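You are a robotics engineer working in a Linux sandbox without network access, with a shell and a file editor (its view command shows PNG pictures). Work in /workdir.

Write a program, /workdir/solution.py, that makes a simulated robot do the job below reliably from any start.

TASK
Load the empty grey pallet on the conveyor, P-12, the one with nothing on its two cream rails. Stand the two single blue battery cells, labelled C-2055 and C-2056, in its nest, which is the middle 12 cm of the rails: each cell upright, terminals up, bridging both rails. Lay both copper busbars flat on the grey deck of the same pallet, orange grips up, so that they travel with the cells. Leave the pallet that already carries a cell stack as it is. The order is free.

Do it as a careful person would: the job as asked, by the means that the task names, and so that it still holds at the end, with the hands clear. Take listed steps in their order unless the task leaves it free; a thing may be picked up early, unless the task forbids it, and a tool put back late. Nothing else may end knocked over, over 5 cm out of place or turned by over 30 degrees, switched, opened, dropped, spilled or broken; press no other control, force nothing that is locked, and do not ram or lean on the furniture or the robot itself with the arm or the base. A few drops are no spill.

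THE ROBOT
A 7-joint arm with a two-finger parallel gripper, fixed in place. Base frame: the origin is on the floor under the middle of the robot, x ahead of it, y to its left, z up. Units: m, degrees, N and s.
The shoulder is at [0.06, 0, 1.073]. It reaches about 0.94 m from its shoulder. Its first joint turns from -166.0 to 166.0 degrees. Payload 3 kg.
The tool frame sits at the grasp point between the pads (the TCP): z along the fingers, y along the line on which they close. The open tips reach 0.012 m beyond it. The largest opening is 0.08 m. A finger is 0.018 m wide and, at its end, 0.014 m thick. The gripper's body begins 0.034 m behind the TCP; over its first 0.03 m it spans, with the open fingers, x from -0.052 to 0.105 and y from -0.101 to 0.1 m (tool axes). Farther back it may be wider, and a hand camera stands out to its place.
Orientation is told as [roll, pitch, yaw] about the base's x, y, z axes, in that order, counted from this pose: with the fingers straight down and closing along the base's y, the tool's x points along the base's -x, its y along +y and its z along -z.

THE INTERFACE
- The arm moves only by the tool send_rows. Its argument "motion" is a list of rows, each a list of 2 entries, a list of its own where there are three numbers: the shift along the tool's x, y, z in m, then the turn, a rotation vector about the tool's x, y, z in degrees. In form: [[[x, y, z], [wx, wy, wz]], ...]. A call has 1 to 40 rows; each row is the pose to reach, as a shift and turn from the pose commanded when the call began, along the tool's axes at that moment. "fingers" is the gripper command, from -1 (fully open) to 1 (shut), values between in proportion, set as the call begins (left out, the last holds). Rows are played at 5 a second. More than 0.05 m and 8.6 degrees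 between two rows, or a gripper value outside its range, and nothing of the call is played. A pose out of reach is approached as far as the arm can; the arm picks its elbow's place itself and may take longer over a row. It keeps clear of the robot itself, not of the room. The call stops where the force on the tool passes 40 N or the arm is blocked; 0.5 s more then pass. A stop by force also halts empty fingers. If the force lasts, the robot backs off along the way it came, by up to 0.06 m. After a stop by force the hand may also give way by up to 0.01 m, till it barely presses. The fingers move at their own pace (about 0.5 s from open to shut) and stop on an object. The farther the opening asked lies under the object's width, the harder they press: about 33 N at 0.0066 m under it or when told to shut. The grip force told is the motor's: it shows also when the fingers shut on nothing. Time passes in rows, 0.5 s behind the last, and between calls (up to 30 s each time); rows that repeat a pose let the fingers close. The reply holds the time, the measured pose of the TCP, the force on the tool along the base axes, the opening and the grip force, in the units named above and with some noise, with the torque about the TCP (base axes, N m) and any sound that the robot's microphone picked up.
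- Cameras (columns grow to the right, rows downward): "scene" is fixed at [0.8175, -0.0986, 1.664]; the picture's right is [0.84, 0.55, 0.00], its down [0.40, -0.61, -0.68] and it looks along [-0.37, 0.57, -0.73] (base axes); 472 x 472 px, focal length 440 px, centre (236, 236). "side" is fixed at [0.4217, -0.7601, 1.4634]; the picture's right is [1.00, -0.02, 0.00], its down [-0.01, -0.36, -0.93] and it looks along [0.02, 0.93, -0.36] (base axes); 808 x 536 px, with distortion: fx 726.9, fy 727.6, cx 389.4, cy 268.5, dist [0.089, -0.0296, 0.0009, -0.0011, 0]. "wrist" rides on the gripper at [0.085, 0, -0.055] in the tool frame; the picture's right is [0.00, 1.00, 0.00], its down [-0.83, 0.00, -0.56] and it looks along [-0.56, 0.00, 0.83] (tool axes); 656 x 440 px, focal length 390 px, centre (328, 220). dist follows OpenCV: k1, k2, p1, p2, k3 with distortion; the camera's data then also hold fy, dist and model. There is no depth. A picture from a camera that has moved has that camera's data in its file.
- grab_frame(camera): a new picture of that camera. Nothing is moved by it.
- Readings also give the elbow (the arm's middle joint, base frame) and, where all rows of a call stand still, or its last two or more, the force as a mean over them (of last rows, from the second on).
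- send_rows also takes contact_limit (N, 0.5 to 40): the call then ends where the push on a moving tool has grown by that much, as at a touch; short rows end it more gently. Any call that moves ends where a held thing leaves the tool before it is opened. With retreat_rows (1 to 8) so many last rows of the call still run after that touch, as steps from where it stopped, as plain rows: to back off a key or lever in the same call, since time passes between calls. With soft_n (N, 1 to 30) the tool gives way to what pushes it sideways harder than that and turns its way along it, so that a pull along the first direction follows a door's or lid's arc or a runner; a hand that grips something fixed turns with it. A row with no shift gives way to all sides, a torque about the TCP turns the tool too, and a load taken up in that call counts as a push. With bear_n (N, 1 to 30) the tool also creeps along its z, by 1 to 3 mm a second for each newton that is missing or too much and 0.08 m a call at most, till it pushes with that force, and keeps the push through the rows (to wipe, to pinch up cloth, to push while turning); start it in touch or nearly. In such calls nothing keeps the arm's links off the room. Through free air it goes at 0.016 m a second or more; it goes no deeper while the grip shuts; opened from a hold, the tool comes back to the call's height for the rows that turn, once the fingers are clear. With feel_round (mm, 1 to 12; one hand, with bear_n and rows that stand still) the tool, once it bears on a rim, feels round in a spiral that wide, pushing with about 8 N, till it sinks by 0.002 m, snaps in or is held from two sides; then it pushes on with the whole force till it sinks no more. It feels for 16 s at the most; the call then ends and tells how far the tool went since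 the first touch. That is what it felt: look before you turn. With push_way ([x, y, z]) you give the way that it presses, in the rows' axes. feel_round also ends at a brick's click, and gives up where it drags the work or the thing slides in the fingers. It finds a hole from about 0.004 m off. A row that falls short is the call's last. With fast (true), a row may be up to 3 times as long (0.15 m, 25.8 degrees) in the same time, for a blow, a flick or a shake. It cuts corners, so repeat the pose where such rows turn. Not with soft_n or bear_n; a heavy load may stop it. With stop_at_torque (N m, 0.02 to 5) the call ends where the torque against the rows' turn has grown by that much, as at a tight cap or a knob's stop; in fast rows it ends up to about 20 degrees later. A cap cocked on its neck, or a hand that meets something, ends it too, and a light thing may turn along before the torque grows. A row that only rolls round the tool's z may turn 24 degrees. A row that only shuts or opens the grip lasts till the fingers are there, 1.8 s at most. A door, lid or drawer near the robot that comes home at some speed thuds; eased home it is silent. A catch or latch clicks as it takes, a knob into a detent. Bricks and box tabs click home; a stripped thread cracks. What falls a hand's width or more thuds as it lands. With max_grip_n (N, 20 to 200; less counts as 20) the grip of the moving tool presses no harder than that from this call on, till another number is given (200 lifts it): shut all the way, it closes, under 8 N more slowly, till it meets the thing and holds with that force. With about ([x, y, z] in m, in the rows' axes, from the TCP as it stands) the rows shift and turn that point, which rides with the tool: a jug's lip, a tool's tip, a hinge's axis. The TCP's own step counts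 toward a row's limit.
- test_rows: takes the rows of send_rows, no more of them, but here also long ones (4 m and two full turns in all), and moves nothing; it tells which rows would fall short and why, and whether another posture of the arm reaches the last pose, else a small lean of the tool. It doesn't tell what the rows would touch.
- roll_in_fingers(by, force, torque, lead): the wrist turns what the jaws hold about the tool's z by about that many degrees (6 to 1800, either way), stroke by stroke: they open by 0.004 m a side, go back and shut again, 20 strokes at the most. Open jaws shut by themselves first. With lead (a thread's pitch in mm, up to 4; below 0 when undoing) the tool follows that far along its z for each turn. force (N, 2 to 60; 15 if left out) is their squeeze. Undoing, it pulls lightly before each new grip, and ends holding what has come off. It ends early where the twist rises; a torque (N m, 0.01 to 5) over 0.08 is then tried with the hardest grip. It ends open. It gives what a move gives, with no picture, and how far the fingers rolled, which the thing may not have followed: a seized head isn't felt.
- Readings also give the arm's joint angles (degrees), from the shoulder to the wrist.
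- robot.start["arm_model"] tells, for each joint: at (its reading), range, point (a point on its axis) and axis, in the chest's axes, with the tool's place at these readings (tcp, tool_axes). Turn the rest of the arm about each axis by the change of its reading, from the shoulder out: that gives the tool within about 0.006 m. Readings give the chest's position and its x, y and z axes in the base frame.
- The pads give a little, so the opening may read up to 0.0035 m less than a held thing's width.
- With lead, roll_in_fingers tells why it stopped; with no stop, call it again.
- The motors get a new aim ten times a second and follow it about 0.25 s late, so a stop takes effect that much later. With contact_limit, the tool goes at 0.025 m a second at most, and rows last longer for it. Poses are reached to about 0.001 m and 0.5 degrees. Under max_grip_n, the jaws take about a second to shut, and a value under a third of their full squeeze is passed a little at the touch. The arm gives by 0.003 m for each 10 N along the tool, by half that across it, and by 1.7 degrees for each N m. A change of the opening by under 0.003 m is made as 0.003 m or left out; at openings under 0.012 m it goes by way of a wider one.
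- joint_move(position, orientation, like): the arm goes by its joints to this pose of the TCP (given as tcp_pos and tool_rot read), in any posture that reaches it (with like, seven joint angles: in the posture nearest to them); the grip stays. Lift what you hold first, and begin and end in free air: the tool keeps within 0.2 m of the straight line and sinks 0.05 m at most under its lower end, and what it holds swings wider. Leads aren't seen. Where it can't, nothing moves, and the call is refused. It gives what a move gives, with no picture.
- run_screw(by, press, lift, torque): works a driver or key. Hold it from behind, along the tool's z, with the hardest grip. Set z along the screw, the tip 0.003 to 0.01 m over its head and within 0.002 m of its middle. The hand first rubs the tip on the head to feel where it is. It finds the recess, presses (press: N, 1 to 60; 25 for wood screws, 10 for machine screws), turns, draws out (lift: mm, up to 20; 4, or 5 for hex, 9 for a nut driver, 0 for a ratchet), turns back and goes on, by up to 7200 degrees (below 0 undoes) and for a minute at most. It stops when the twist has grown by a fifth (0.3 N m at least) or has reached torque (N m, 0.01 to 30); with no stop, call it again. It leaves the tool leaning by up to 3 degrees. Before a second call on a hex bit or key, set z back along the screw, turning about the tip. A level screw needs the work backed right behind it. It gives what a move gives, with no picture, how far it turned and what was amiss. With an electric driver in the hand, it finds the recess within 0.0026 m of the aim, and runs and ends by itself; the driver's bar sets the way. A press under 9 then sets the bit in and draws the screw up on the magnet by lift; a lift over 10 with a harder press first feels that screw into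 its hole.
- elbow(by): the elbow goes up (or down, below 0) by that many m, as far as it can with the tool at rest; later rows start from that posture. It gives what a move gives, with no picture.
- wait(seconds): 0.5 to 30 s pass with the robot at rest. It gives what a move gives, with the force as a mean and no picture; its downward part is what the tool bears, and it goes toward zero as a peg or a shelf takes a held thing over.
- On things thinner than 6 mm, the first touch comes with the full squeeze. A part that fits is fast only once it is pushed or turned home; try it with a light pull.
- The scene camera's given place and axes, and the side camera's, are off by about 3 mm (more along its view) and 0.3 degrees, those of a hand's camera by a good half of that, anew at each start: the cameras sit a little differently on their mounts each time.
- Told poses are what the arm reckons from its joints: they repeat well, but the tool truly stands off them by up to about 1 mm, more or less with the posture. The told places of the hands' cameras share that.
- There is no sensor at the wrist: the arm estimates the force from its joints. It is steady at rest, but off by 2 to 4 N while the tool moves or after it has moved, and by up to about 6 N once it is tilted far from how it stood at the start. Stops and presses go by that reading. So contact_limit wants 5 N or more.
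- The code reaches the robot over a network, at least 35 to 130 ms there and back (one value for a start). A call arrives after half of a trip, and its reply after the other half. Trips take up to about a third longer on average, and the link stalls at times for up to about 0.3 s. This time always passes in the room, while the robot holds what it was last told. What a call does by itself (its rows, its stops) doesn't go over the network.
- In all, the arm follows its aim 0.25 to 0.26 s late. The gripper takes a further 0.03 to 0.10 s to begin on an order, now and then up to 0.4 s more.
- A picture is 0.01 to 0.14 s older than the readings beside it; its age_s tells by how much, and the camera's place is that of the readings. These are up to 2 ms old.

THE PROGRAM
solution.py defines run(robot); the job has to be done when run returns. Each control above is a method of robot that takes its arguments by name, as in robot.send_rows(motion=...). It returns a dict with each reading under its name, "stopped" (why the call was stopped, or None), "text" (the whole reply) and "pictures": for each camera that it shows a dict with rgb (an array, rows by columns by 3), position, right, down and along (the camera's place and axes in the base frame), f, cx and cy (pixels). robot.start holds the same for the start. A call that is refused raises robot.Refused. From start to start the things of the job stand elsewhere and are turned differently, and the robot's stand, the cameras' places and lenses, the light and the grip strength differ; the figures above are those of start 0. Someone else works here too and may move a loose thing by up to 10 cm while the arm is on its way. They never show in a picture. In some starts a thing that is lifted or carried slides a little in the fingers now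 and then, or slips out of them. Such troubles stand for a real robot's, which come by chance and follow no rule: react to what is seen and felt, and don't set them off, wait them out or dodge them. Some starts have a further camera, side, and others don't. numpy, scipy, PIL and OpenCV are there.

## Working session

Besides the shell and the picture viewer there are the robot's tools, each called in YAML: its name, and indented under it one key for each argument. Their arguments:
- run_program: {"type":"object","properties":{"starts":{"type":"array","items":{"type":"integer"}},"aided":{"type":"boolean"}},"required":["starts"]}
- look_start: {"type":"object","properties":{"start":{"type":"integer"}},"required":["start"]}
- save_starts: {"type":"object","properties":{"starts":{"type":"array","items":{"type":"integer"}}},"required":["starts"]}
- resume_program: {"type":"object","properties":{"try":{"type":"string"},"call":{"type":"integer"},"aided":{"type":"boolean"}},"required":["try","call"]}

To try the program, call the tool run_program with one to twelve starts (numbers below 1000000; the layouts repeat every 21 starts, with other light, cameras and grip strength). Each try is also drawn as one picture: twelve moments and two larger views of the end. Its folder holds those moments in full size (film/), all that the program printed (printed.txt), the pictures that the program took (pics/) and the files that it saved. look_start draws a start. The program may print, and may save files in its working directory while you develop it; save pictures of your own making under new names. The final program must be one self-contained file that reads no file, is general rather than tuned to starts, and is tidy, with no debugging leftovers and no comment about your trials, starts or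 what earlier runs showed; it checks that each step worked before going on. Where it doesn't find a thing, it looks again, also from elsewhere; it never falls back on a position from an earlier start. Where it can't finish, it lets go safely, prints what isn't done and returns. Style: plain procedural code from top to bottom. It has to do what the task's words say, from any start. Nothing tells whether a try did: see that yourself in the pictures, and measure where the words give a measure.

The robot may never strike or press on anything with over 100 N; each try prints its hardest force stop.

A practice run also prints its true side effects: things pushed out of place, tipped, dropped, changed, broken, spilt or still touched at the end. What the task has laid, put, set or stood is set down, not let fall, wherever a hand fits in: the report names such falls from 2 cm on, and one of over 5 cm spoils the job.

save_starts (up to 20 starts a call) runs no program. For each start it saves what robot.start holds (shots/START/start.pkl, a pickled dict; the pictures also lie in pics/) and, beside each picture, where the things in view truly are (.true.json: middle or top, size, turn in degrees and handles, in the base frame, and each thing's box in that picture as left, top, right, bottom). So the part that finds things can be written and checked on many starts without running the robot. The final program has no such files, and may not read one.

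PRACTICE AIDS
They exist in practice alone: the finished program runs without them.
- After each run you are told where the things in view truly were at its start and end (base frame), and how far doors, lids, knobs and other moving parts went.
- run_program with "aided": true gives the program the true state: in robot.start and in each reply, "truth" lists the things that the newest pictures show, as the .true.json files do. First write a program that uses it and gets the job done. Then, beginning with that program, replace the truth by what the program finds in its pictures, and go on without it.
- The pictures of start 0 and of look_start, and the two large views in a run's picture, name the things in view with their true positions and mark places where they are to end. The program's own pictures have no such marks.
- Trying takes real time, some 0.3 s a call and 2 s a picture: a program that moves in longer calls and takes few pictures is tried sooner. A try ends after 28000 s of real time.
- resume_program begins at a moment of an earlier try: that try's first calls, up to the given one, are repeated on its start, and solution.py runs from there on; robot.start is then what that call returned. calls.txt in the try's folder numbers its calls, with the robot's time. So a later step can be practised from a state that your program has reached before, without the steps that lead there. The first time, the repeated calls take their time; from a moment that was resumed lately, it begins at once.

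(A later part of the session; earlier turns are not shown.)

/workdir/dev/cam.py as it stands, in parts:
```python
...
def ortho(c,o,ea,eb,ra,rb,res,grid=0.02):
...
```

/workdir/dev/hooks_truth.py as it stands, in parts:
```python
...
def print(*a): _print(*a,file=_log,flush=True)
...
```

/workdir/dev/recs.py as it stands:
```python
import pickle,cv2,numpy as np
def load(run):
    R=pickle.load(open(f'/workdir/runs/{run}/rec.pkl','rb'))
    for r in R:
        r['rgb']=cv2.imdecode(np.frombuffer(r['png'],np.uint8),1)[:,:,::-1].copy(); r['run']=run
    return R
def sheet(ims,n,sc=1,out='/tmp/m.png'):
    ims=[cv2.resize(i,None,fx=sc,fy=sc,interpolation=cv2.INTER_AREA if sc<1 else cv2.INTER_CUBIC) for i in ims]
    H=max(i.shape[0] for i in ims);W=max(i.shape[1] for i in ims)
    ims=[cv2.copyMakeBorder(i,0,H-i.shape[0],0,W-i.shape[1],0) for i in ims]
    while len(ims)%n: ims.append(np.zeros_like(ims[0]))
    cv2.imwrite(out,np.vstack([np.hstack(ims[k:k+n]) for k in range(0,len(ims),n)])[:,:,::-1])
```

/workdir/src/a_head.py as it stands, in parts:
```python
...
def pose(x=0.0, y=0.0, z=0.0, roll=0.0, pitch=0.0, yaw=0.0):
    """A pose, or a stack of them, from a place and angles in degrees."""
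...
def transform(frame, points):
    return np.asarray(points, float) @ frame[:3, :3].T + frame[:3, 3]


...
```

View /workdir/runs/021_start15/film.png

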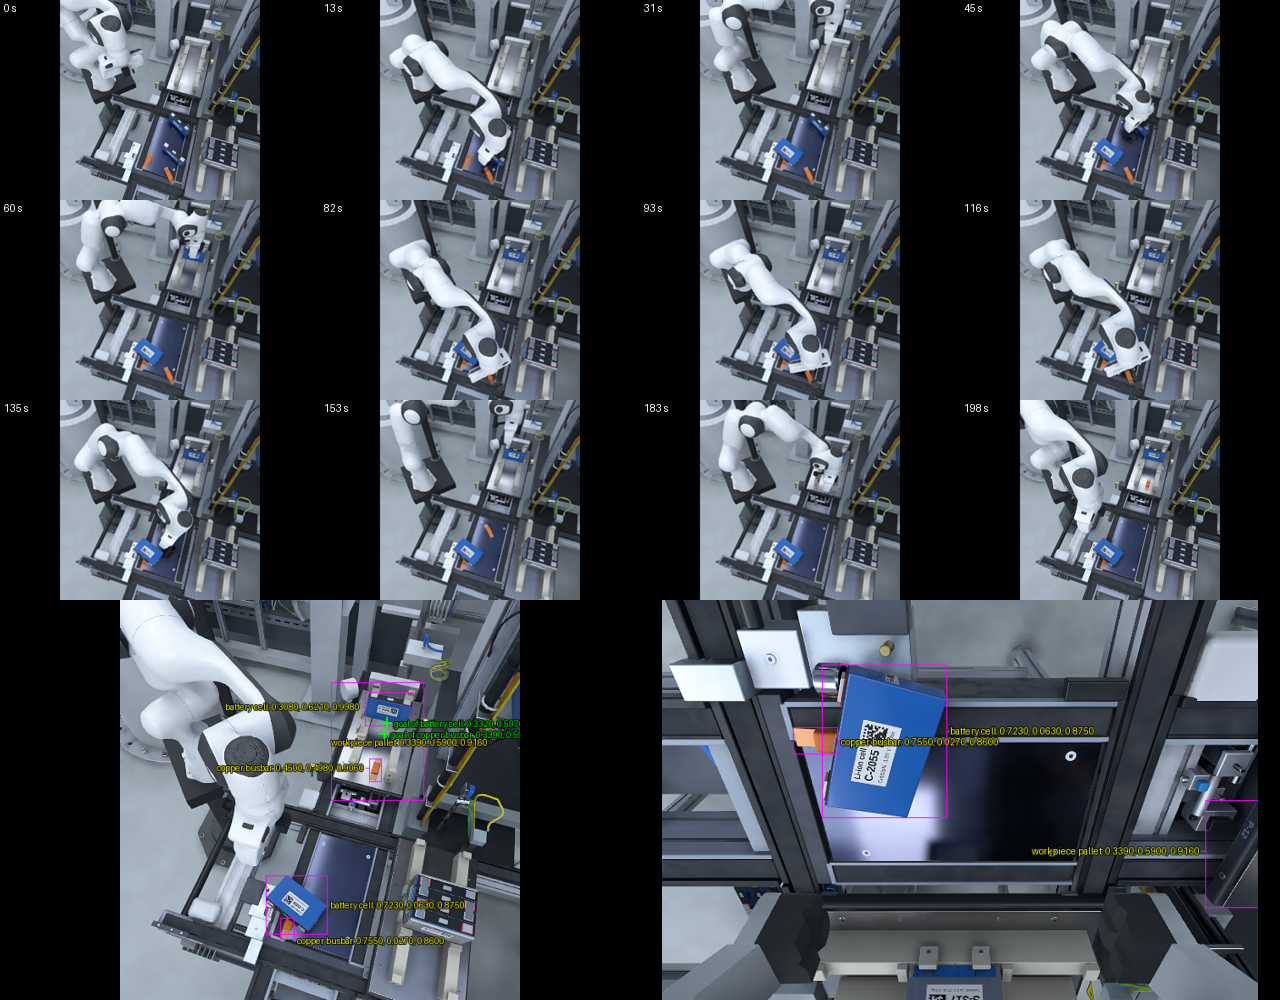

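```bash
cd /workdir; python3 - <<'EOF'
import sys; sys.path.insert(0,'dev')
from recs import *
A=load('021_start15'); B=load('021_start13'); C=load('021_start9')
ims=[]
for r in (A[5],B[-1],C[0],C[-1],A[12]):
    f=cv2.GaussianBlur(r['rgb'].astype(np.float32),(0,0),0.8)+12
    warm=np.log(f[...,0]/f[...,2]); rg=np.log(f[...,0]/f[...,1])
    g=lambda m,s:np.dstack([np.clip(128+m*s,0,255).astype(np.uint8)]*3)
    ims+=[r['rgb'],g(warm,90),g(rg,150)]
sheet(ims,3,0.7)
EOF
```

```text
(no output)
```

View /tmp/m.png

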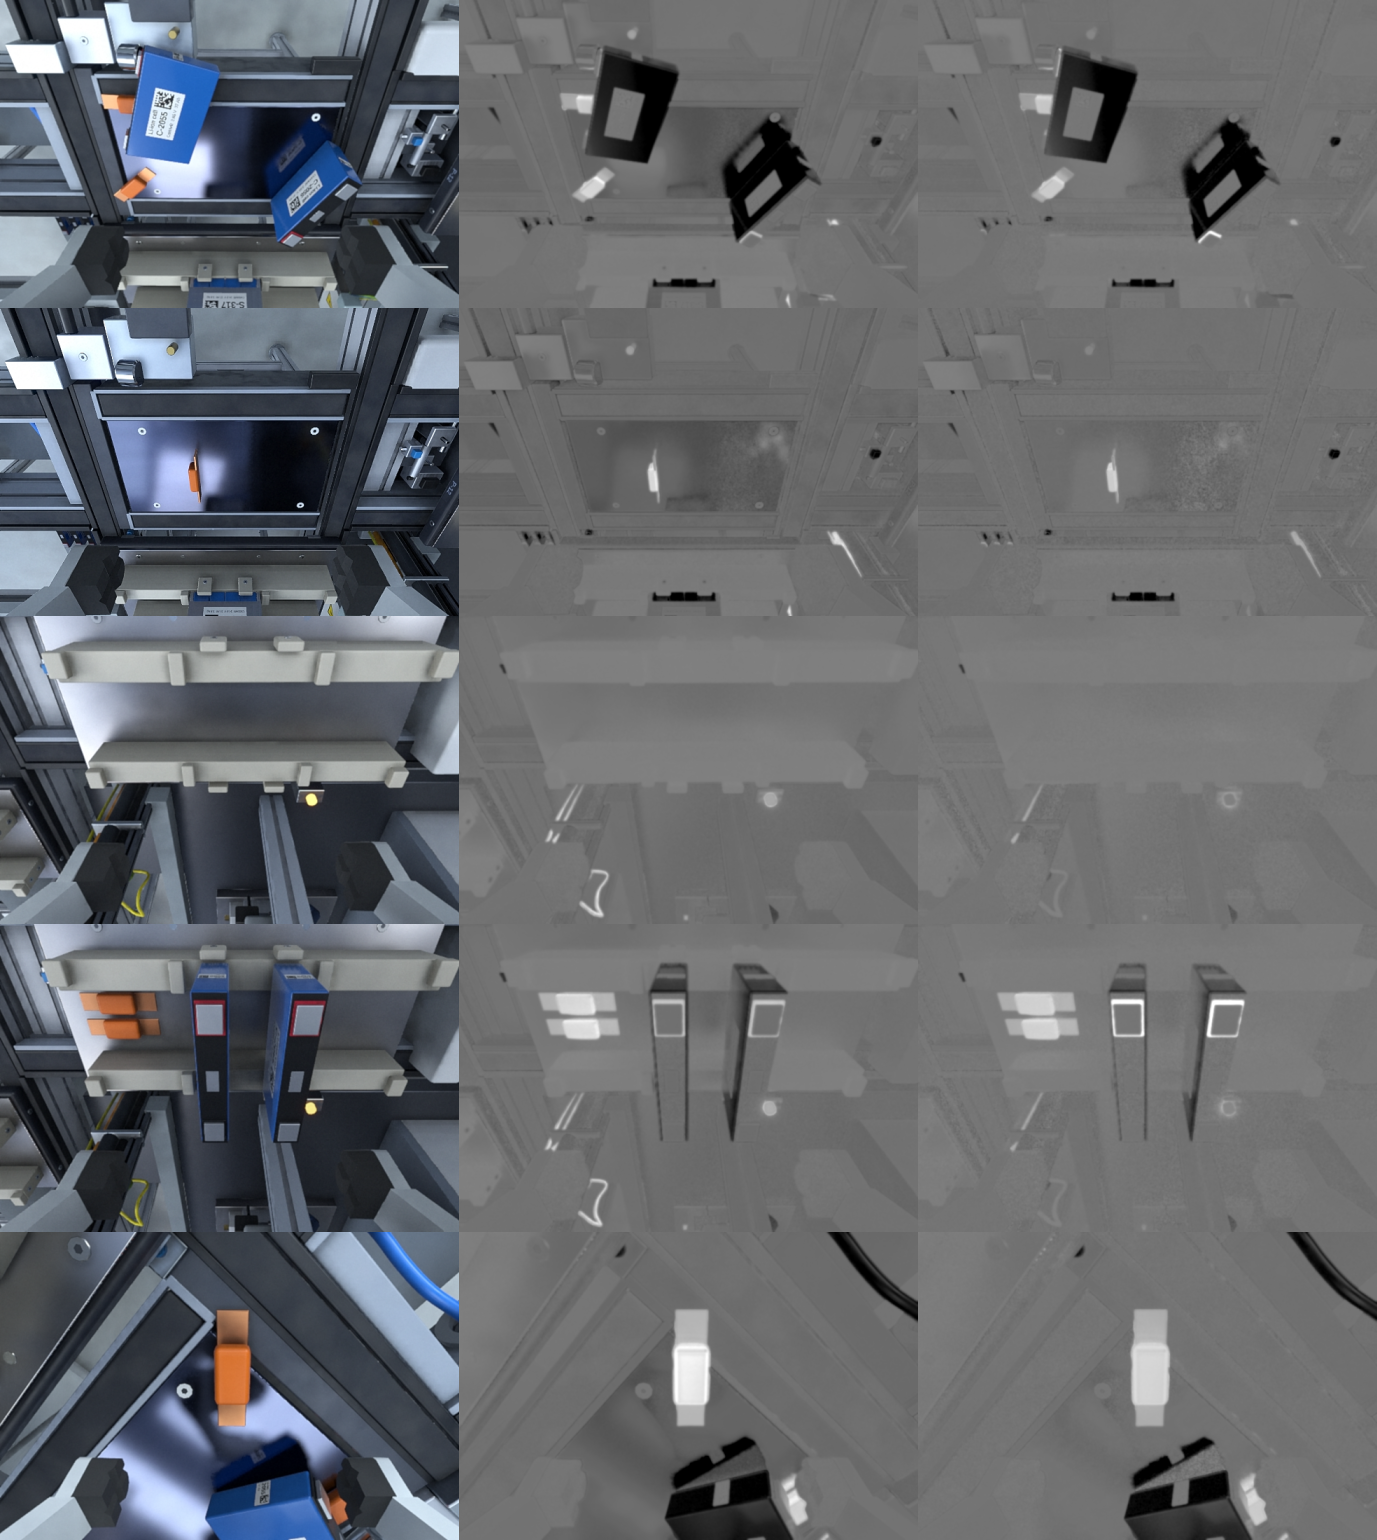

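```bash
cd /workdir; python3 - <<'EOF'
import sys; sys.path.insert(0,'dev')
from recs import *
import cam
exec(open('src/a_head.py').read())
def orth(r,P,o,ea,eb,ra,rb,res=0.0002):
    c={k:(np.array(v) if isinstance(v,list) and k!='truth' else v) for k,v in r.items()}
    return cam.ortho(c,transform(P,o),P[:3,:3]@ea,P[:3,:3]@eb,ra,rb,res,0.01)[:,:,::-1]
ims=[]
for run,k in (('020_start5',22),('020_start5',3),('020_start5',4)):
    r=load(run)[k]
    t=min([t for t in r['truth'] if t['name']=='battery cell'],key=lambda t:norm(t['centre']-r['hand'][:3,3])); P=pose(*t['centre'],yaw=t['yaw'])
    e=transform(inv(P),r['position']); print(t,e)
    if k==22: ims.append(orth(r,P,(0,np.sign(e[1])*0.01325,0),(1,0,0),(0,0,-1),(-.08,.08),(-.055,.055)))
    else: ims.append(orth(r,P,(0,0,0.0435),(1,0,0),(0,1,0),(-.08,.08),(-.025,.025)));ims.append(orth(r,P,(0,0,0.0475),(1,0,0),(0,1,0),(-.08,.08),(-.025,.025)))
r=load('021_start15')[12]
sheet([ims[0],np.vstack(ims[1:3]),np.vstack(ims[3:5]),r['rgb']],2,1)
EOF
```

```text
{'name': 'battery cell', 'centre': [0.356, 0.642, 0.998], 'size': [0.148, 0.026, 0.095], 'yaw': 45.0, 'tilt': 0, 'foot_top_z': [0.951, 1.046]} [-0.11709688 -0.11794541  0.1774    ]
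{'name': 'battery cell', 'centre': [0.7, 0.338, 0.898], 'size': [0.148, 0.026, 0.095], 'yaw': 140.0, 'tilt': 0, 'foot_top_z': [0.851, 0.946]} [ 0.08429123 -0.0011992   0.1592    ]
{'name': 'battery cell', 'centre': [0.7, 0.338, 0.899], 'size': [0.148, 0.026, 0.095], 'yaw': 140.0, 'tilt': 0, 'foot_top_z': [0.851, 0.946]} [ 0.08569039 -0.00224436  0.0884    ]
```

View /tmp/m.png

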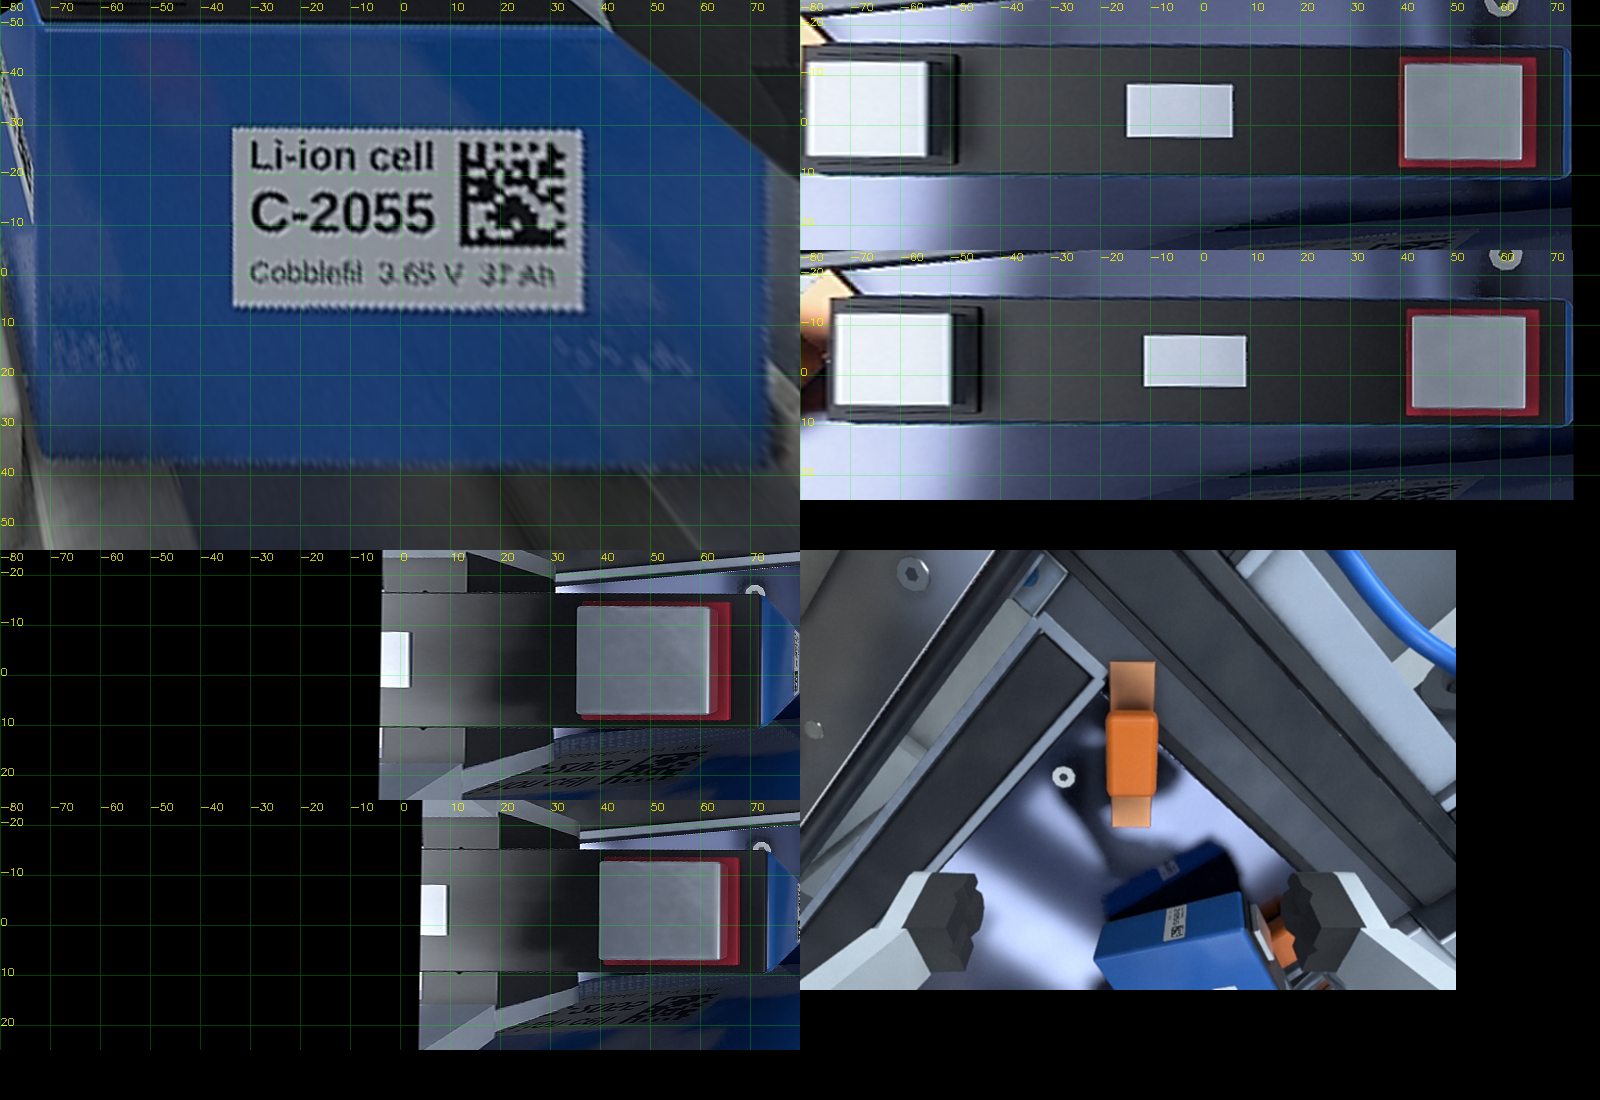

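```bash
cd /workdir && cat src/a_head.py src/c_plan.py
```

```text
"""Load the empty pallet with two battery cells and two copper busbars.

Poses are 4 x 4 matrices in the base frame. The hand's frame has its origin at
the TCP, x pointing away from the wrist camera, y along the closing line and z
up the wrist. The pallet's frame has its origin on the floor under the nest, x
across the rails away from the robot and y along them, away from the tray.
A thing is a dict of its "kind" and its "pose"; its frame lies in its middle,
with x along its length and z toward its terminals or its grip.
"""

from itertools import product

import cv2
import numpy as np
from numpy.linalg import inv, norm
from scipy.spatial.transform import Rotation


# ---------------------------------------------------------------- dimensions

def boxes(*rows):
    """Boxes in m, from rows of x0, x1, y0, y1, z0, z1 in mm."""
    return np.array(rows, float).reshape(-1, 3, 2) / 1000


def mirrored(*rows):
    """The boxes together with their mirror images in x and in y."""
    both = [[*sorted((sx * x0, sx * x1)), *sorted((sy * y0, sy * y1)), z0, z1]
            for x0, x1, y0, y1, z0, z1 in rows for sx in (1, -1) for sy in (1, -1)]
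    return boxes(*np.unique(both, axis=0))


TRAY_Z, DECK_Z, RAIL_Z = 0.851, 0.899, 0.951

SHAPES = {
    "cell": mirrored((-74, 74, -13.25, 13.25, -47.5, 43.5),     # can
                     (44, 66, -9, 9, 43.5, 47.5)),              # terminals
    "busbar": boxes((-45, 45, -10.5, 10.5, -7, -4),             # copper
                    (-22, 22, -12.5, 12.5, -7, 7)),             # grip
    "pallet": mirrored((47.5, 77.5, -190, 190, 899, 951),       # rails
                       (47.5, 77.5, 63, 77, 951, 961),          # ends of the nest
                       (77.5, 85.5, 22, 48, 933, 961),          # side tabs
                       (53, 77.5, 175, 190, 951, 963)),         # end blocks
}

# What stands around the empty pallet, in its frame.
STATION = boxes((-115, 115, -232, 210, 600, 899),               # its deck
                (-215, -115, -230, -190, 600, 900),             # its stopper
                (-160, 135, -950, -232, 600, 851),              # tray and conveyor
                (-400, -160, -950, -232, 600, 872),             # fittings beside the tray
                (135, 400, -815, -345, 600, 887),               # loaded pallet
                (173, 345, -772, -384, 600, 950),               # its rails
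                (178, 340, -660, -495, 600, 1040),              # its stack
                (150, 260, -350, -240, 600, 1800))              # cable post

HAND = boxes((-21, 21, -101, 101, 34, 47),                      # body, in three tiers
             (-26, 26, -101, 101, 47, 56),
             (-32, 32, -101, 101, 56, 110),
             (30, 52, -15, 15, 45, 110),                        # box on its front
             (-105, -65, -45, 45, 50, 100),                     # camera
             (-55, 55, -55, 55, 110, 280))                      # wrist

# Where the things go, as x, y, z and yaw in the pallet's frame.
PLACES = {
    "cell": [(0, 0.034, RAIL_Z + 0.0475, 0), (0, -0.034, RAIL_Z + 0.0475, 0)],
    "busbar": [(x, y, DECK_Z + 0.007, 90) for y in (-0.154, 0.154) for x in (0.013, -0.019)],
}

SHOULDER = np.array([0.06, 0, 1.073])
TOOL_AXES = np.array([-1, 1, -1])       # signs that take the hand's axes to the tool's
HOVER = {"cell": 0.075, "busbar": 0.1}  # height of the last look over a grip


# ------------------------------------------------------------------ geometry

def pose(x=0.0, y=0.0, z=0.0, roll=0.0, pitch=0.0, yaw=0.0):
    """A pose, or a stack of them, from a place and angles in degrees."""
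    values = np.stack(np.broadcast_arrays(x, y, z, roll, pitch, yaw), -1).astype(float)
    result = np.zeros(values.shape[:-1] + (4, 4))
    result[..., :3, :3] = Rotation.from_euler("xyz", values[..., 3:], degrees=True).as_matrix()
    result[..., :3, 3] = values[..., :3]
    result[..., 3, 3] = 1
    return result


def transform(frame, points):
    return np.asarray(points, float) @ frame[:3, :3].T + frame[:3, 3]


def raised(frame, height):
    return pose(z=height) @ frame


def heading(vector):
    return np.degrees(np.arctan2(vector[1], vector[0]))


def levelled(frame):
    """The level frame at the same place and with the same yaw."""
    return pose(*frame[:3, 3], yaw=heading(frame[:3, 0]))


def distance(a, b):
    return norm(a[:3, 3] - b[:3, 3])


def wrist_turn(hand):
    """The hand's yaw against the arm's direction, within the wrist's range."""
    return (heading(hand[:3, 0]) - heading(hand[:3, 3] - SHOULDER) + 135) % 360 - 135


def between(start, goal, step=0.04):
    """Hand poses on the straight way to the goal, turning as the wrist allows."""
    ends = []
    for hand in (start, goal):
        roll, pitch, _ = Rotation.from_matrix(hand[:3, :3]).as_euler("xyz", degrees=True)
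        ends.append(np.r_[hand[:3, 3], roll, pitch, heading(hand[:3, 3] - SHOULDER) + wrist_turn(hand)])
    change = ends[1] - ends[0]
    count = int(max(norm(change[:3]) / step, np.abs(change[3:]).sum() / 7.5)) + 1
    return list(pose(*(ends[0] + np.outer(np.arange(1, count + 1) / count, change)).T))


def solid(thing):
    return thing["pose"], SHAPES[thing["kind"]]


def station(job):
    return [(job["pallet"], STATION), (job["pallet"], SHAPES["pallet"])]


def hand_shape(opening):
    y = opening * 500
    return np.vstack([HAND, mirrored((-9, 9, y, y + 14, -12, 0), (-9, 9, y, y + 20, 0, 12),
                                     (-10, 10, y, y + 26, 12, 34))])


def skin(shape, spacing=0.015):
    """Points over the undersides and the upright edges of the boxes."""
    points = []
    for box in shape:
        x, y, z = (np.linspace(low, high, int((high - low) / spacing) + 2) for low, high in box)
        points += [*product(x, y, z[:1]), *product(box[0], box[1], z[1:])]
    return np.array(points)


def gap(points, solids):
    """The least distance from the points to the solids; below zero inside one."""
    least = 1.0
    for frame, shape in solids:
        local = transform(inv(frame), points)[:, None]
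        least = min(least, np.maximum(shape[..., 0] - local, local - shape[..., 1]).max(-1).min())
    return least


def reachable(hand):
    """Whether the arm gets its wrist, 0.207 m over the TCP, to this pose."""
    arm = transform(hand, (0, 0, 0.207)) - SHOULDER
    along = arm @ hand[:3, 2]
    stretch = np.hypot(along, np.sqrt(arm @ arm - along ** 2) - 0.088)
    return stretch < 0.712 and -105 < wrist_turn(hand) < 185


def drawn_in(hand):
    """The pose, brought nearer to the shoulder as far as the arm's reach needs it."""
    inward = (SHOULDER - hand[:3, 3]) * (1, 1, 0)
    for _ in range(60):
        if reachable(hand):
            break
        hand = pose(*(0.003 * inward / norm(inward))) @ hand
    return hand


def attitude(thing):
    """How a thing lies: "upright", on its "side" or "over" on its top."""
    up = thing["pose"][2, 2]
    return "upright" if up > 0.7 else "side" if up > -0.7 else "over"


def in_place(job, thing):
    local = inv(job["pallet"]) @ thing["pose"]
    x, y, z = local[:3, 3]
    if thing["kind"] == "cell":
        return (local[2, 2] > np.cos(np.radians(3)) and abs(local[1, 0]) < 0.1
                and abs(x) < 0.008 and abs(abs(y) - 0.034) < 0.011 and abs(z - 0.0475 - RAIL_Z) < 0.005)
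    return (local[2, 2] > np.cos(np.radians(8)) and abs(x) < 0.04 and abs(y) < 0.19
            and abs(z - 0.007 - DECK_Z) < 0.005)


# ------------------------------------------------------------------ planning

def obstacles(job, thing):
    return [solid(other) for other in job["things"] if other is not thing]


def crowding(job, thing, hands, opening):
    """A cost for how tight these hand poses are; infinite where one can't be taken."""
    if not all(reachable(hand) for hand in hands):
        return np.inf
    points = np.vstack([transform(hand, skin(hand_shape(opening))) for hand in hands])
    fixed, loose = gap(points, station(job)), gap(points, obstacles(job, thing))
    if fixed < 0.0009 or loose < -0.007:
        return np.inf
    return 300 * max(0, 0.008 - fixed) + 1000 * max(0, 0.006 - loose)


def grips(thing):
    """The ways to take a thing from above, each as a dict.

    "pick" is the hand's pose, "held" the thing's pose in the hand once the pads
    have squared it up, "width" what the fingers then span.
    """
    level = levelled(thing["pose"])
    found = []
    if thing["kind"] == "cell":
        for yaw, lean, roll, depth, opening in product(
                (0, 180), (4, 0, 8, 12, 15, 18), (0, 5, -5, 10, -10), (0.026, 0.022, 0.018), (0.037, 0.033)):
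            grip = pose(z=0.0475 - depth, pitch=-lean, yaw=yaw)
            middle = transform(thing["pose"], grip[:3, 3])
            found.append({"pick": pose(*middle, roll, -lean, heading(level[:3, 0]) + yaw),
                          "held": inv(grip), "width": 0.0265, "opening": opening,
                          "cost": abs(lean - 4) / 10 + abs(roll) / 2 + (0.026 - depth) * 400
                          + (0.037 - opening) * 400})
    else:
        lying = inv(level) @ thing["pose"]
        across = 0.014 if attitude(thing) == "side" else 0.025
        ways = [(0, across), (180, across)]
        if attitude(thing) == "upright":
            lying, ways = pose(), ways + [(90, 0.044), (-90, 0.044)]
        for (yaw, width), lean in product(ways, (0, -4, 4, -12, 12, -20, 20, -30, 27)):
            tips = -0.0005 + 0.009 * abs(np.sin(np.radians(lean)))
            grip = pose(z=tips, pitch=-lean, yaw=yaw) @ pose(z=0.012)
            found.append({"pick": level @ grip, "held": inv(grip) @ lying, "width": width,
                          "opening": width + 0.014, "cost": abs(lean) / 10})
    found = [grip for grip in found if reachable(raised(grip["pick"], 0.035))]
    for grip in found:
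        grip["cost"] += abs(wrist_turn(grip["pick"])) / 100
    return sorted(found, key=lambda grip: grip["cost"])


def picking_cost(job, thing, grip):
    return grip["cost"] + crowding(job, thing, [grip["pick"]], grip["opening"])


def laying_cost(job, thing, grip, goal):
    """The cost of leaving a thing at the goal with this grip."""
    hand = goal @ inv(grip["held"])
    if not reachable(raised(hand, 0.025)):
        return np.inf
    if gap(transform(goal, skin(SHAPES[thing["kind"]], 0.008)), obstacles(job, thing)) < 0.003:
        return np.inf
    return crowding(job, thing, [hand], grip["opening"]) + abs(wrist_turn(hand)) / 50


def plan_loading(job, thing):
    """The cheapest way to bring an upright thing to a free place on the pallet."""
    best = None
    for grip in grips(thing):
        if best and grip["cost"] > best["picking"] + 1:
            break
        picking = picking_cost(job, thing, grip)
        if picking == np.inf or (best and picking > best["picking"] + 1):
            continue
        for (rank, (x, y, z, yaw)), flip in product(enumerate(PLACES[thing["kind"]]), (0, 180)):
            goal = job["pallet"] @ pose(x, y, z, yaw=yaw + flip)
            laying = laying_cost(job, thing, grip, goal) + 3 * rank
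            if laying < np.inf and (not best or picking + laying < best["cost"]):
                best = dict(grip, goal=goal, cost=picking + laying, picking=picking)
    return best


def cheapest_pivot(job, thing, plans):
    """Of these ways to pinch a fallen thing and turn it, the one with the most room."""
    for plan in plans:
        hands = [plan["pick"], plan["pinch"], *plan["arc"]]
        plan["cost"] += crowding(job, thing, hands, plan["opening"]) + abs(wrist_turn(plan["pick"])) / 100
    best = min(plans, key=lambda plan: plan["cost"], default=None)
    return best if best and best["cost"] < np.inf else None


def plan_raising(job, thing):
    """Stand up a cell that lies flat, which is too wide for the jaws, by one of its terminals.

    The sides of the fingers come against the cell's top and pinch the terminal.
    They draw the cell onto a free part of the tray and swing it up about its foot.
    """
    centre = thing["pose"][:3, 3]
    yaw = heading(thing["pose"][:3, 2])
    lying = pose(*centre, yaw=yaw)
    plans = []
    for spot in tray_spots(job, thing):
        foot = pose(*spot, yaw=yaw)
        for side, flip in product((0.055, -0.055), (0, 180)):
            terminal = lying @ pose(0.0435, side)
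            terminal[2, 3] += 0.0435 * thing["pose"][2, 2]
            arc = []
            for angle in np.radians((3, 15, 30, 45, 60, 74, 86)):
                corner = (0.093 * np.cos(angle) - 0.012 * np.sin(angle), side,
                          0.093 * np.sin(angle) + 0.012 * np.cos(angle))
                arc.append(foot @ pose(*corner) @ pose(0.009, 0, 0.012, yaw=flip))
            plans.append({"pick": terminal @ pose(0.016, 0, 0.01, yaw=flip),
                          "pinch": terminal @ pose(0.005, 0, 0.01, yaw=flip),
                          "arc": arc, "width": 0.022, "opening": 0.033,
                          "cost": 20 * norm(transform(foot, (0.0475, 0, 0))[:2] - centre[:2])})
    return cheapest_pivot(job, thing, plans)


def plan_tipping(job, thing):
    """Roll a fallen busbar over by a quarter turn, toward lying on its copper.

    The sides of the fingers come against the copper, pinch the ends of the grip
    and lean over till the busbar is past its balance.
    """
    centre = thing["pose"][:3, 3]
    if attitude(thing) == "side":
        ways, copper, edge, height = [heading(-thing["pose"][:3, 2])], 0.004, 0.007, 0.0125
    else:
        across = heading(thing["pose"][:3, 1])
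        ways, copper, edge, height = [across, across + 180], -0.0105, 0.0125, 0.007
    plans = []
    for yaw in ways:
        ground = pose(*centre[:2], centre[2] - height, yaw=yaw)
        corner = pose(z=0.0065, pitch=-15) @ pose(-0.009, 0, 0.012)
        hinge = ground @ pose(edge + 0.004, 0, 0.002)
        plans.append({"pick": ground @ pose(copper - 0.005) @ corner,
                      "pinch": ground @ pose(copper + 0.005) @ corner,
                      "arc": [hinge @ pose(pitch=angle) @ pose(copper + 0.001 - edge) @ corner
                              for angle in (0, 15, 30, 45, 62)],
                      "width": 0.044, "opening": 0.054, "cost": 0})
    return cheapest_pivot(job, thing, plans)


def plan_direct(job, thing):
    """The next step for a thing from where it lies, or None."""
    if attitude(thing) == "upright":
        return plan_loading(job, thing)
    return (plan_raising if thing["kind"] == "cell" else plan_tipping)(job, thing)


def tray_spots(job, thing):
    """Free places along the middle of the tray, those nearest to the robot first."""
    spots = transform(job["pallet"], [(x, y, TRAY_Z) for x, y in product(
        (-0.025, 0.015), np.arange(-0.70, -0.48, 0.03))])
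    others = obstacles(job, thing)
    free = [spot for spot in spots if gap(spot[None], others) > 0.06]
    return sorted(free, key=lambda spot: norm(spot - SHOULDER))


def plan_shifting(job, thing):
    """A move to a place on the tray from which the thing's next step can be done."""
    lie = attitude(thing)
    if thing["kind"] == "cell" and lie != "upright":
        return None
    rated = [(picking_cost(job, thing, grip), grip) for grip in grips(thing)]
    rated = sorted((pair for pair in rated if pair[0] < np.inf), key=lambda pair: pair[0])[:2]
    height = 0.0475 if thing["kind"] == "cell" else 0.0125 if lie == "side" else 0.007
    roll = {"upright": 0, "side": 90 * np.sign(thing["pose"][2, 1]), "over": 180}[lie]
    for spot in tray_spots(job, thing):
        plans = []
        for (picking, grip), turn in product(rated, range(0, 360, 45)):
            goal = pose(*spot[:2], TRAY_Z + height, roll, 0, heading(job["pallet"][:3, 0]) + turn)
            laying = laying_cost(job, thing, grip, goal)
            moved = dict(thing, pose=goal)
            then = dict(job, things=[moved if other is thing else other for other in job["things"]])
            sequel = laying < np.inf and plan_direct(then, moved)
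            if sequel:
                plans.append(dict(grip, goal=goal, cost=picking + laying + sequel["cost"]))
        if plans:
            return min(plans, key=lambda plan: plan["cost"])
    return None


def plan_step(job, thing):
    return plan_direct(job, thing) or plan_shifting(job, thing)


def choose_step(job):
    """The thing to deal with next and the plan for it. Cells come first: they stand in the way."""
    waiting = [thing for thing in job["things"] if not in_place(job, thing)]
    for kind, planner in product(("cell", "busbar"), (plan_direct, plan_shifting)):
        plans = [(thing, planner(job, thing)) for thing in waiting if thing["kind"] == kind]
        plans = [(thing, plan) for thing, plan in plans if plan]
        if plans:
            return min(plans, key=lambda pair: pair[1]["cost"])
    return None, None
```

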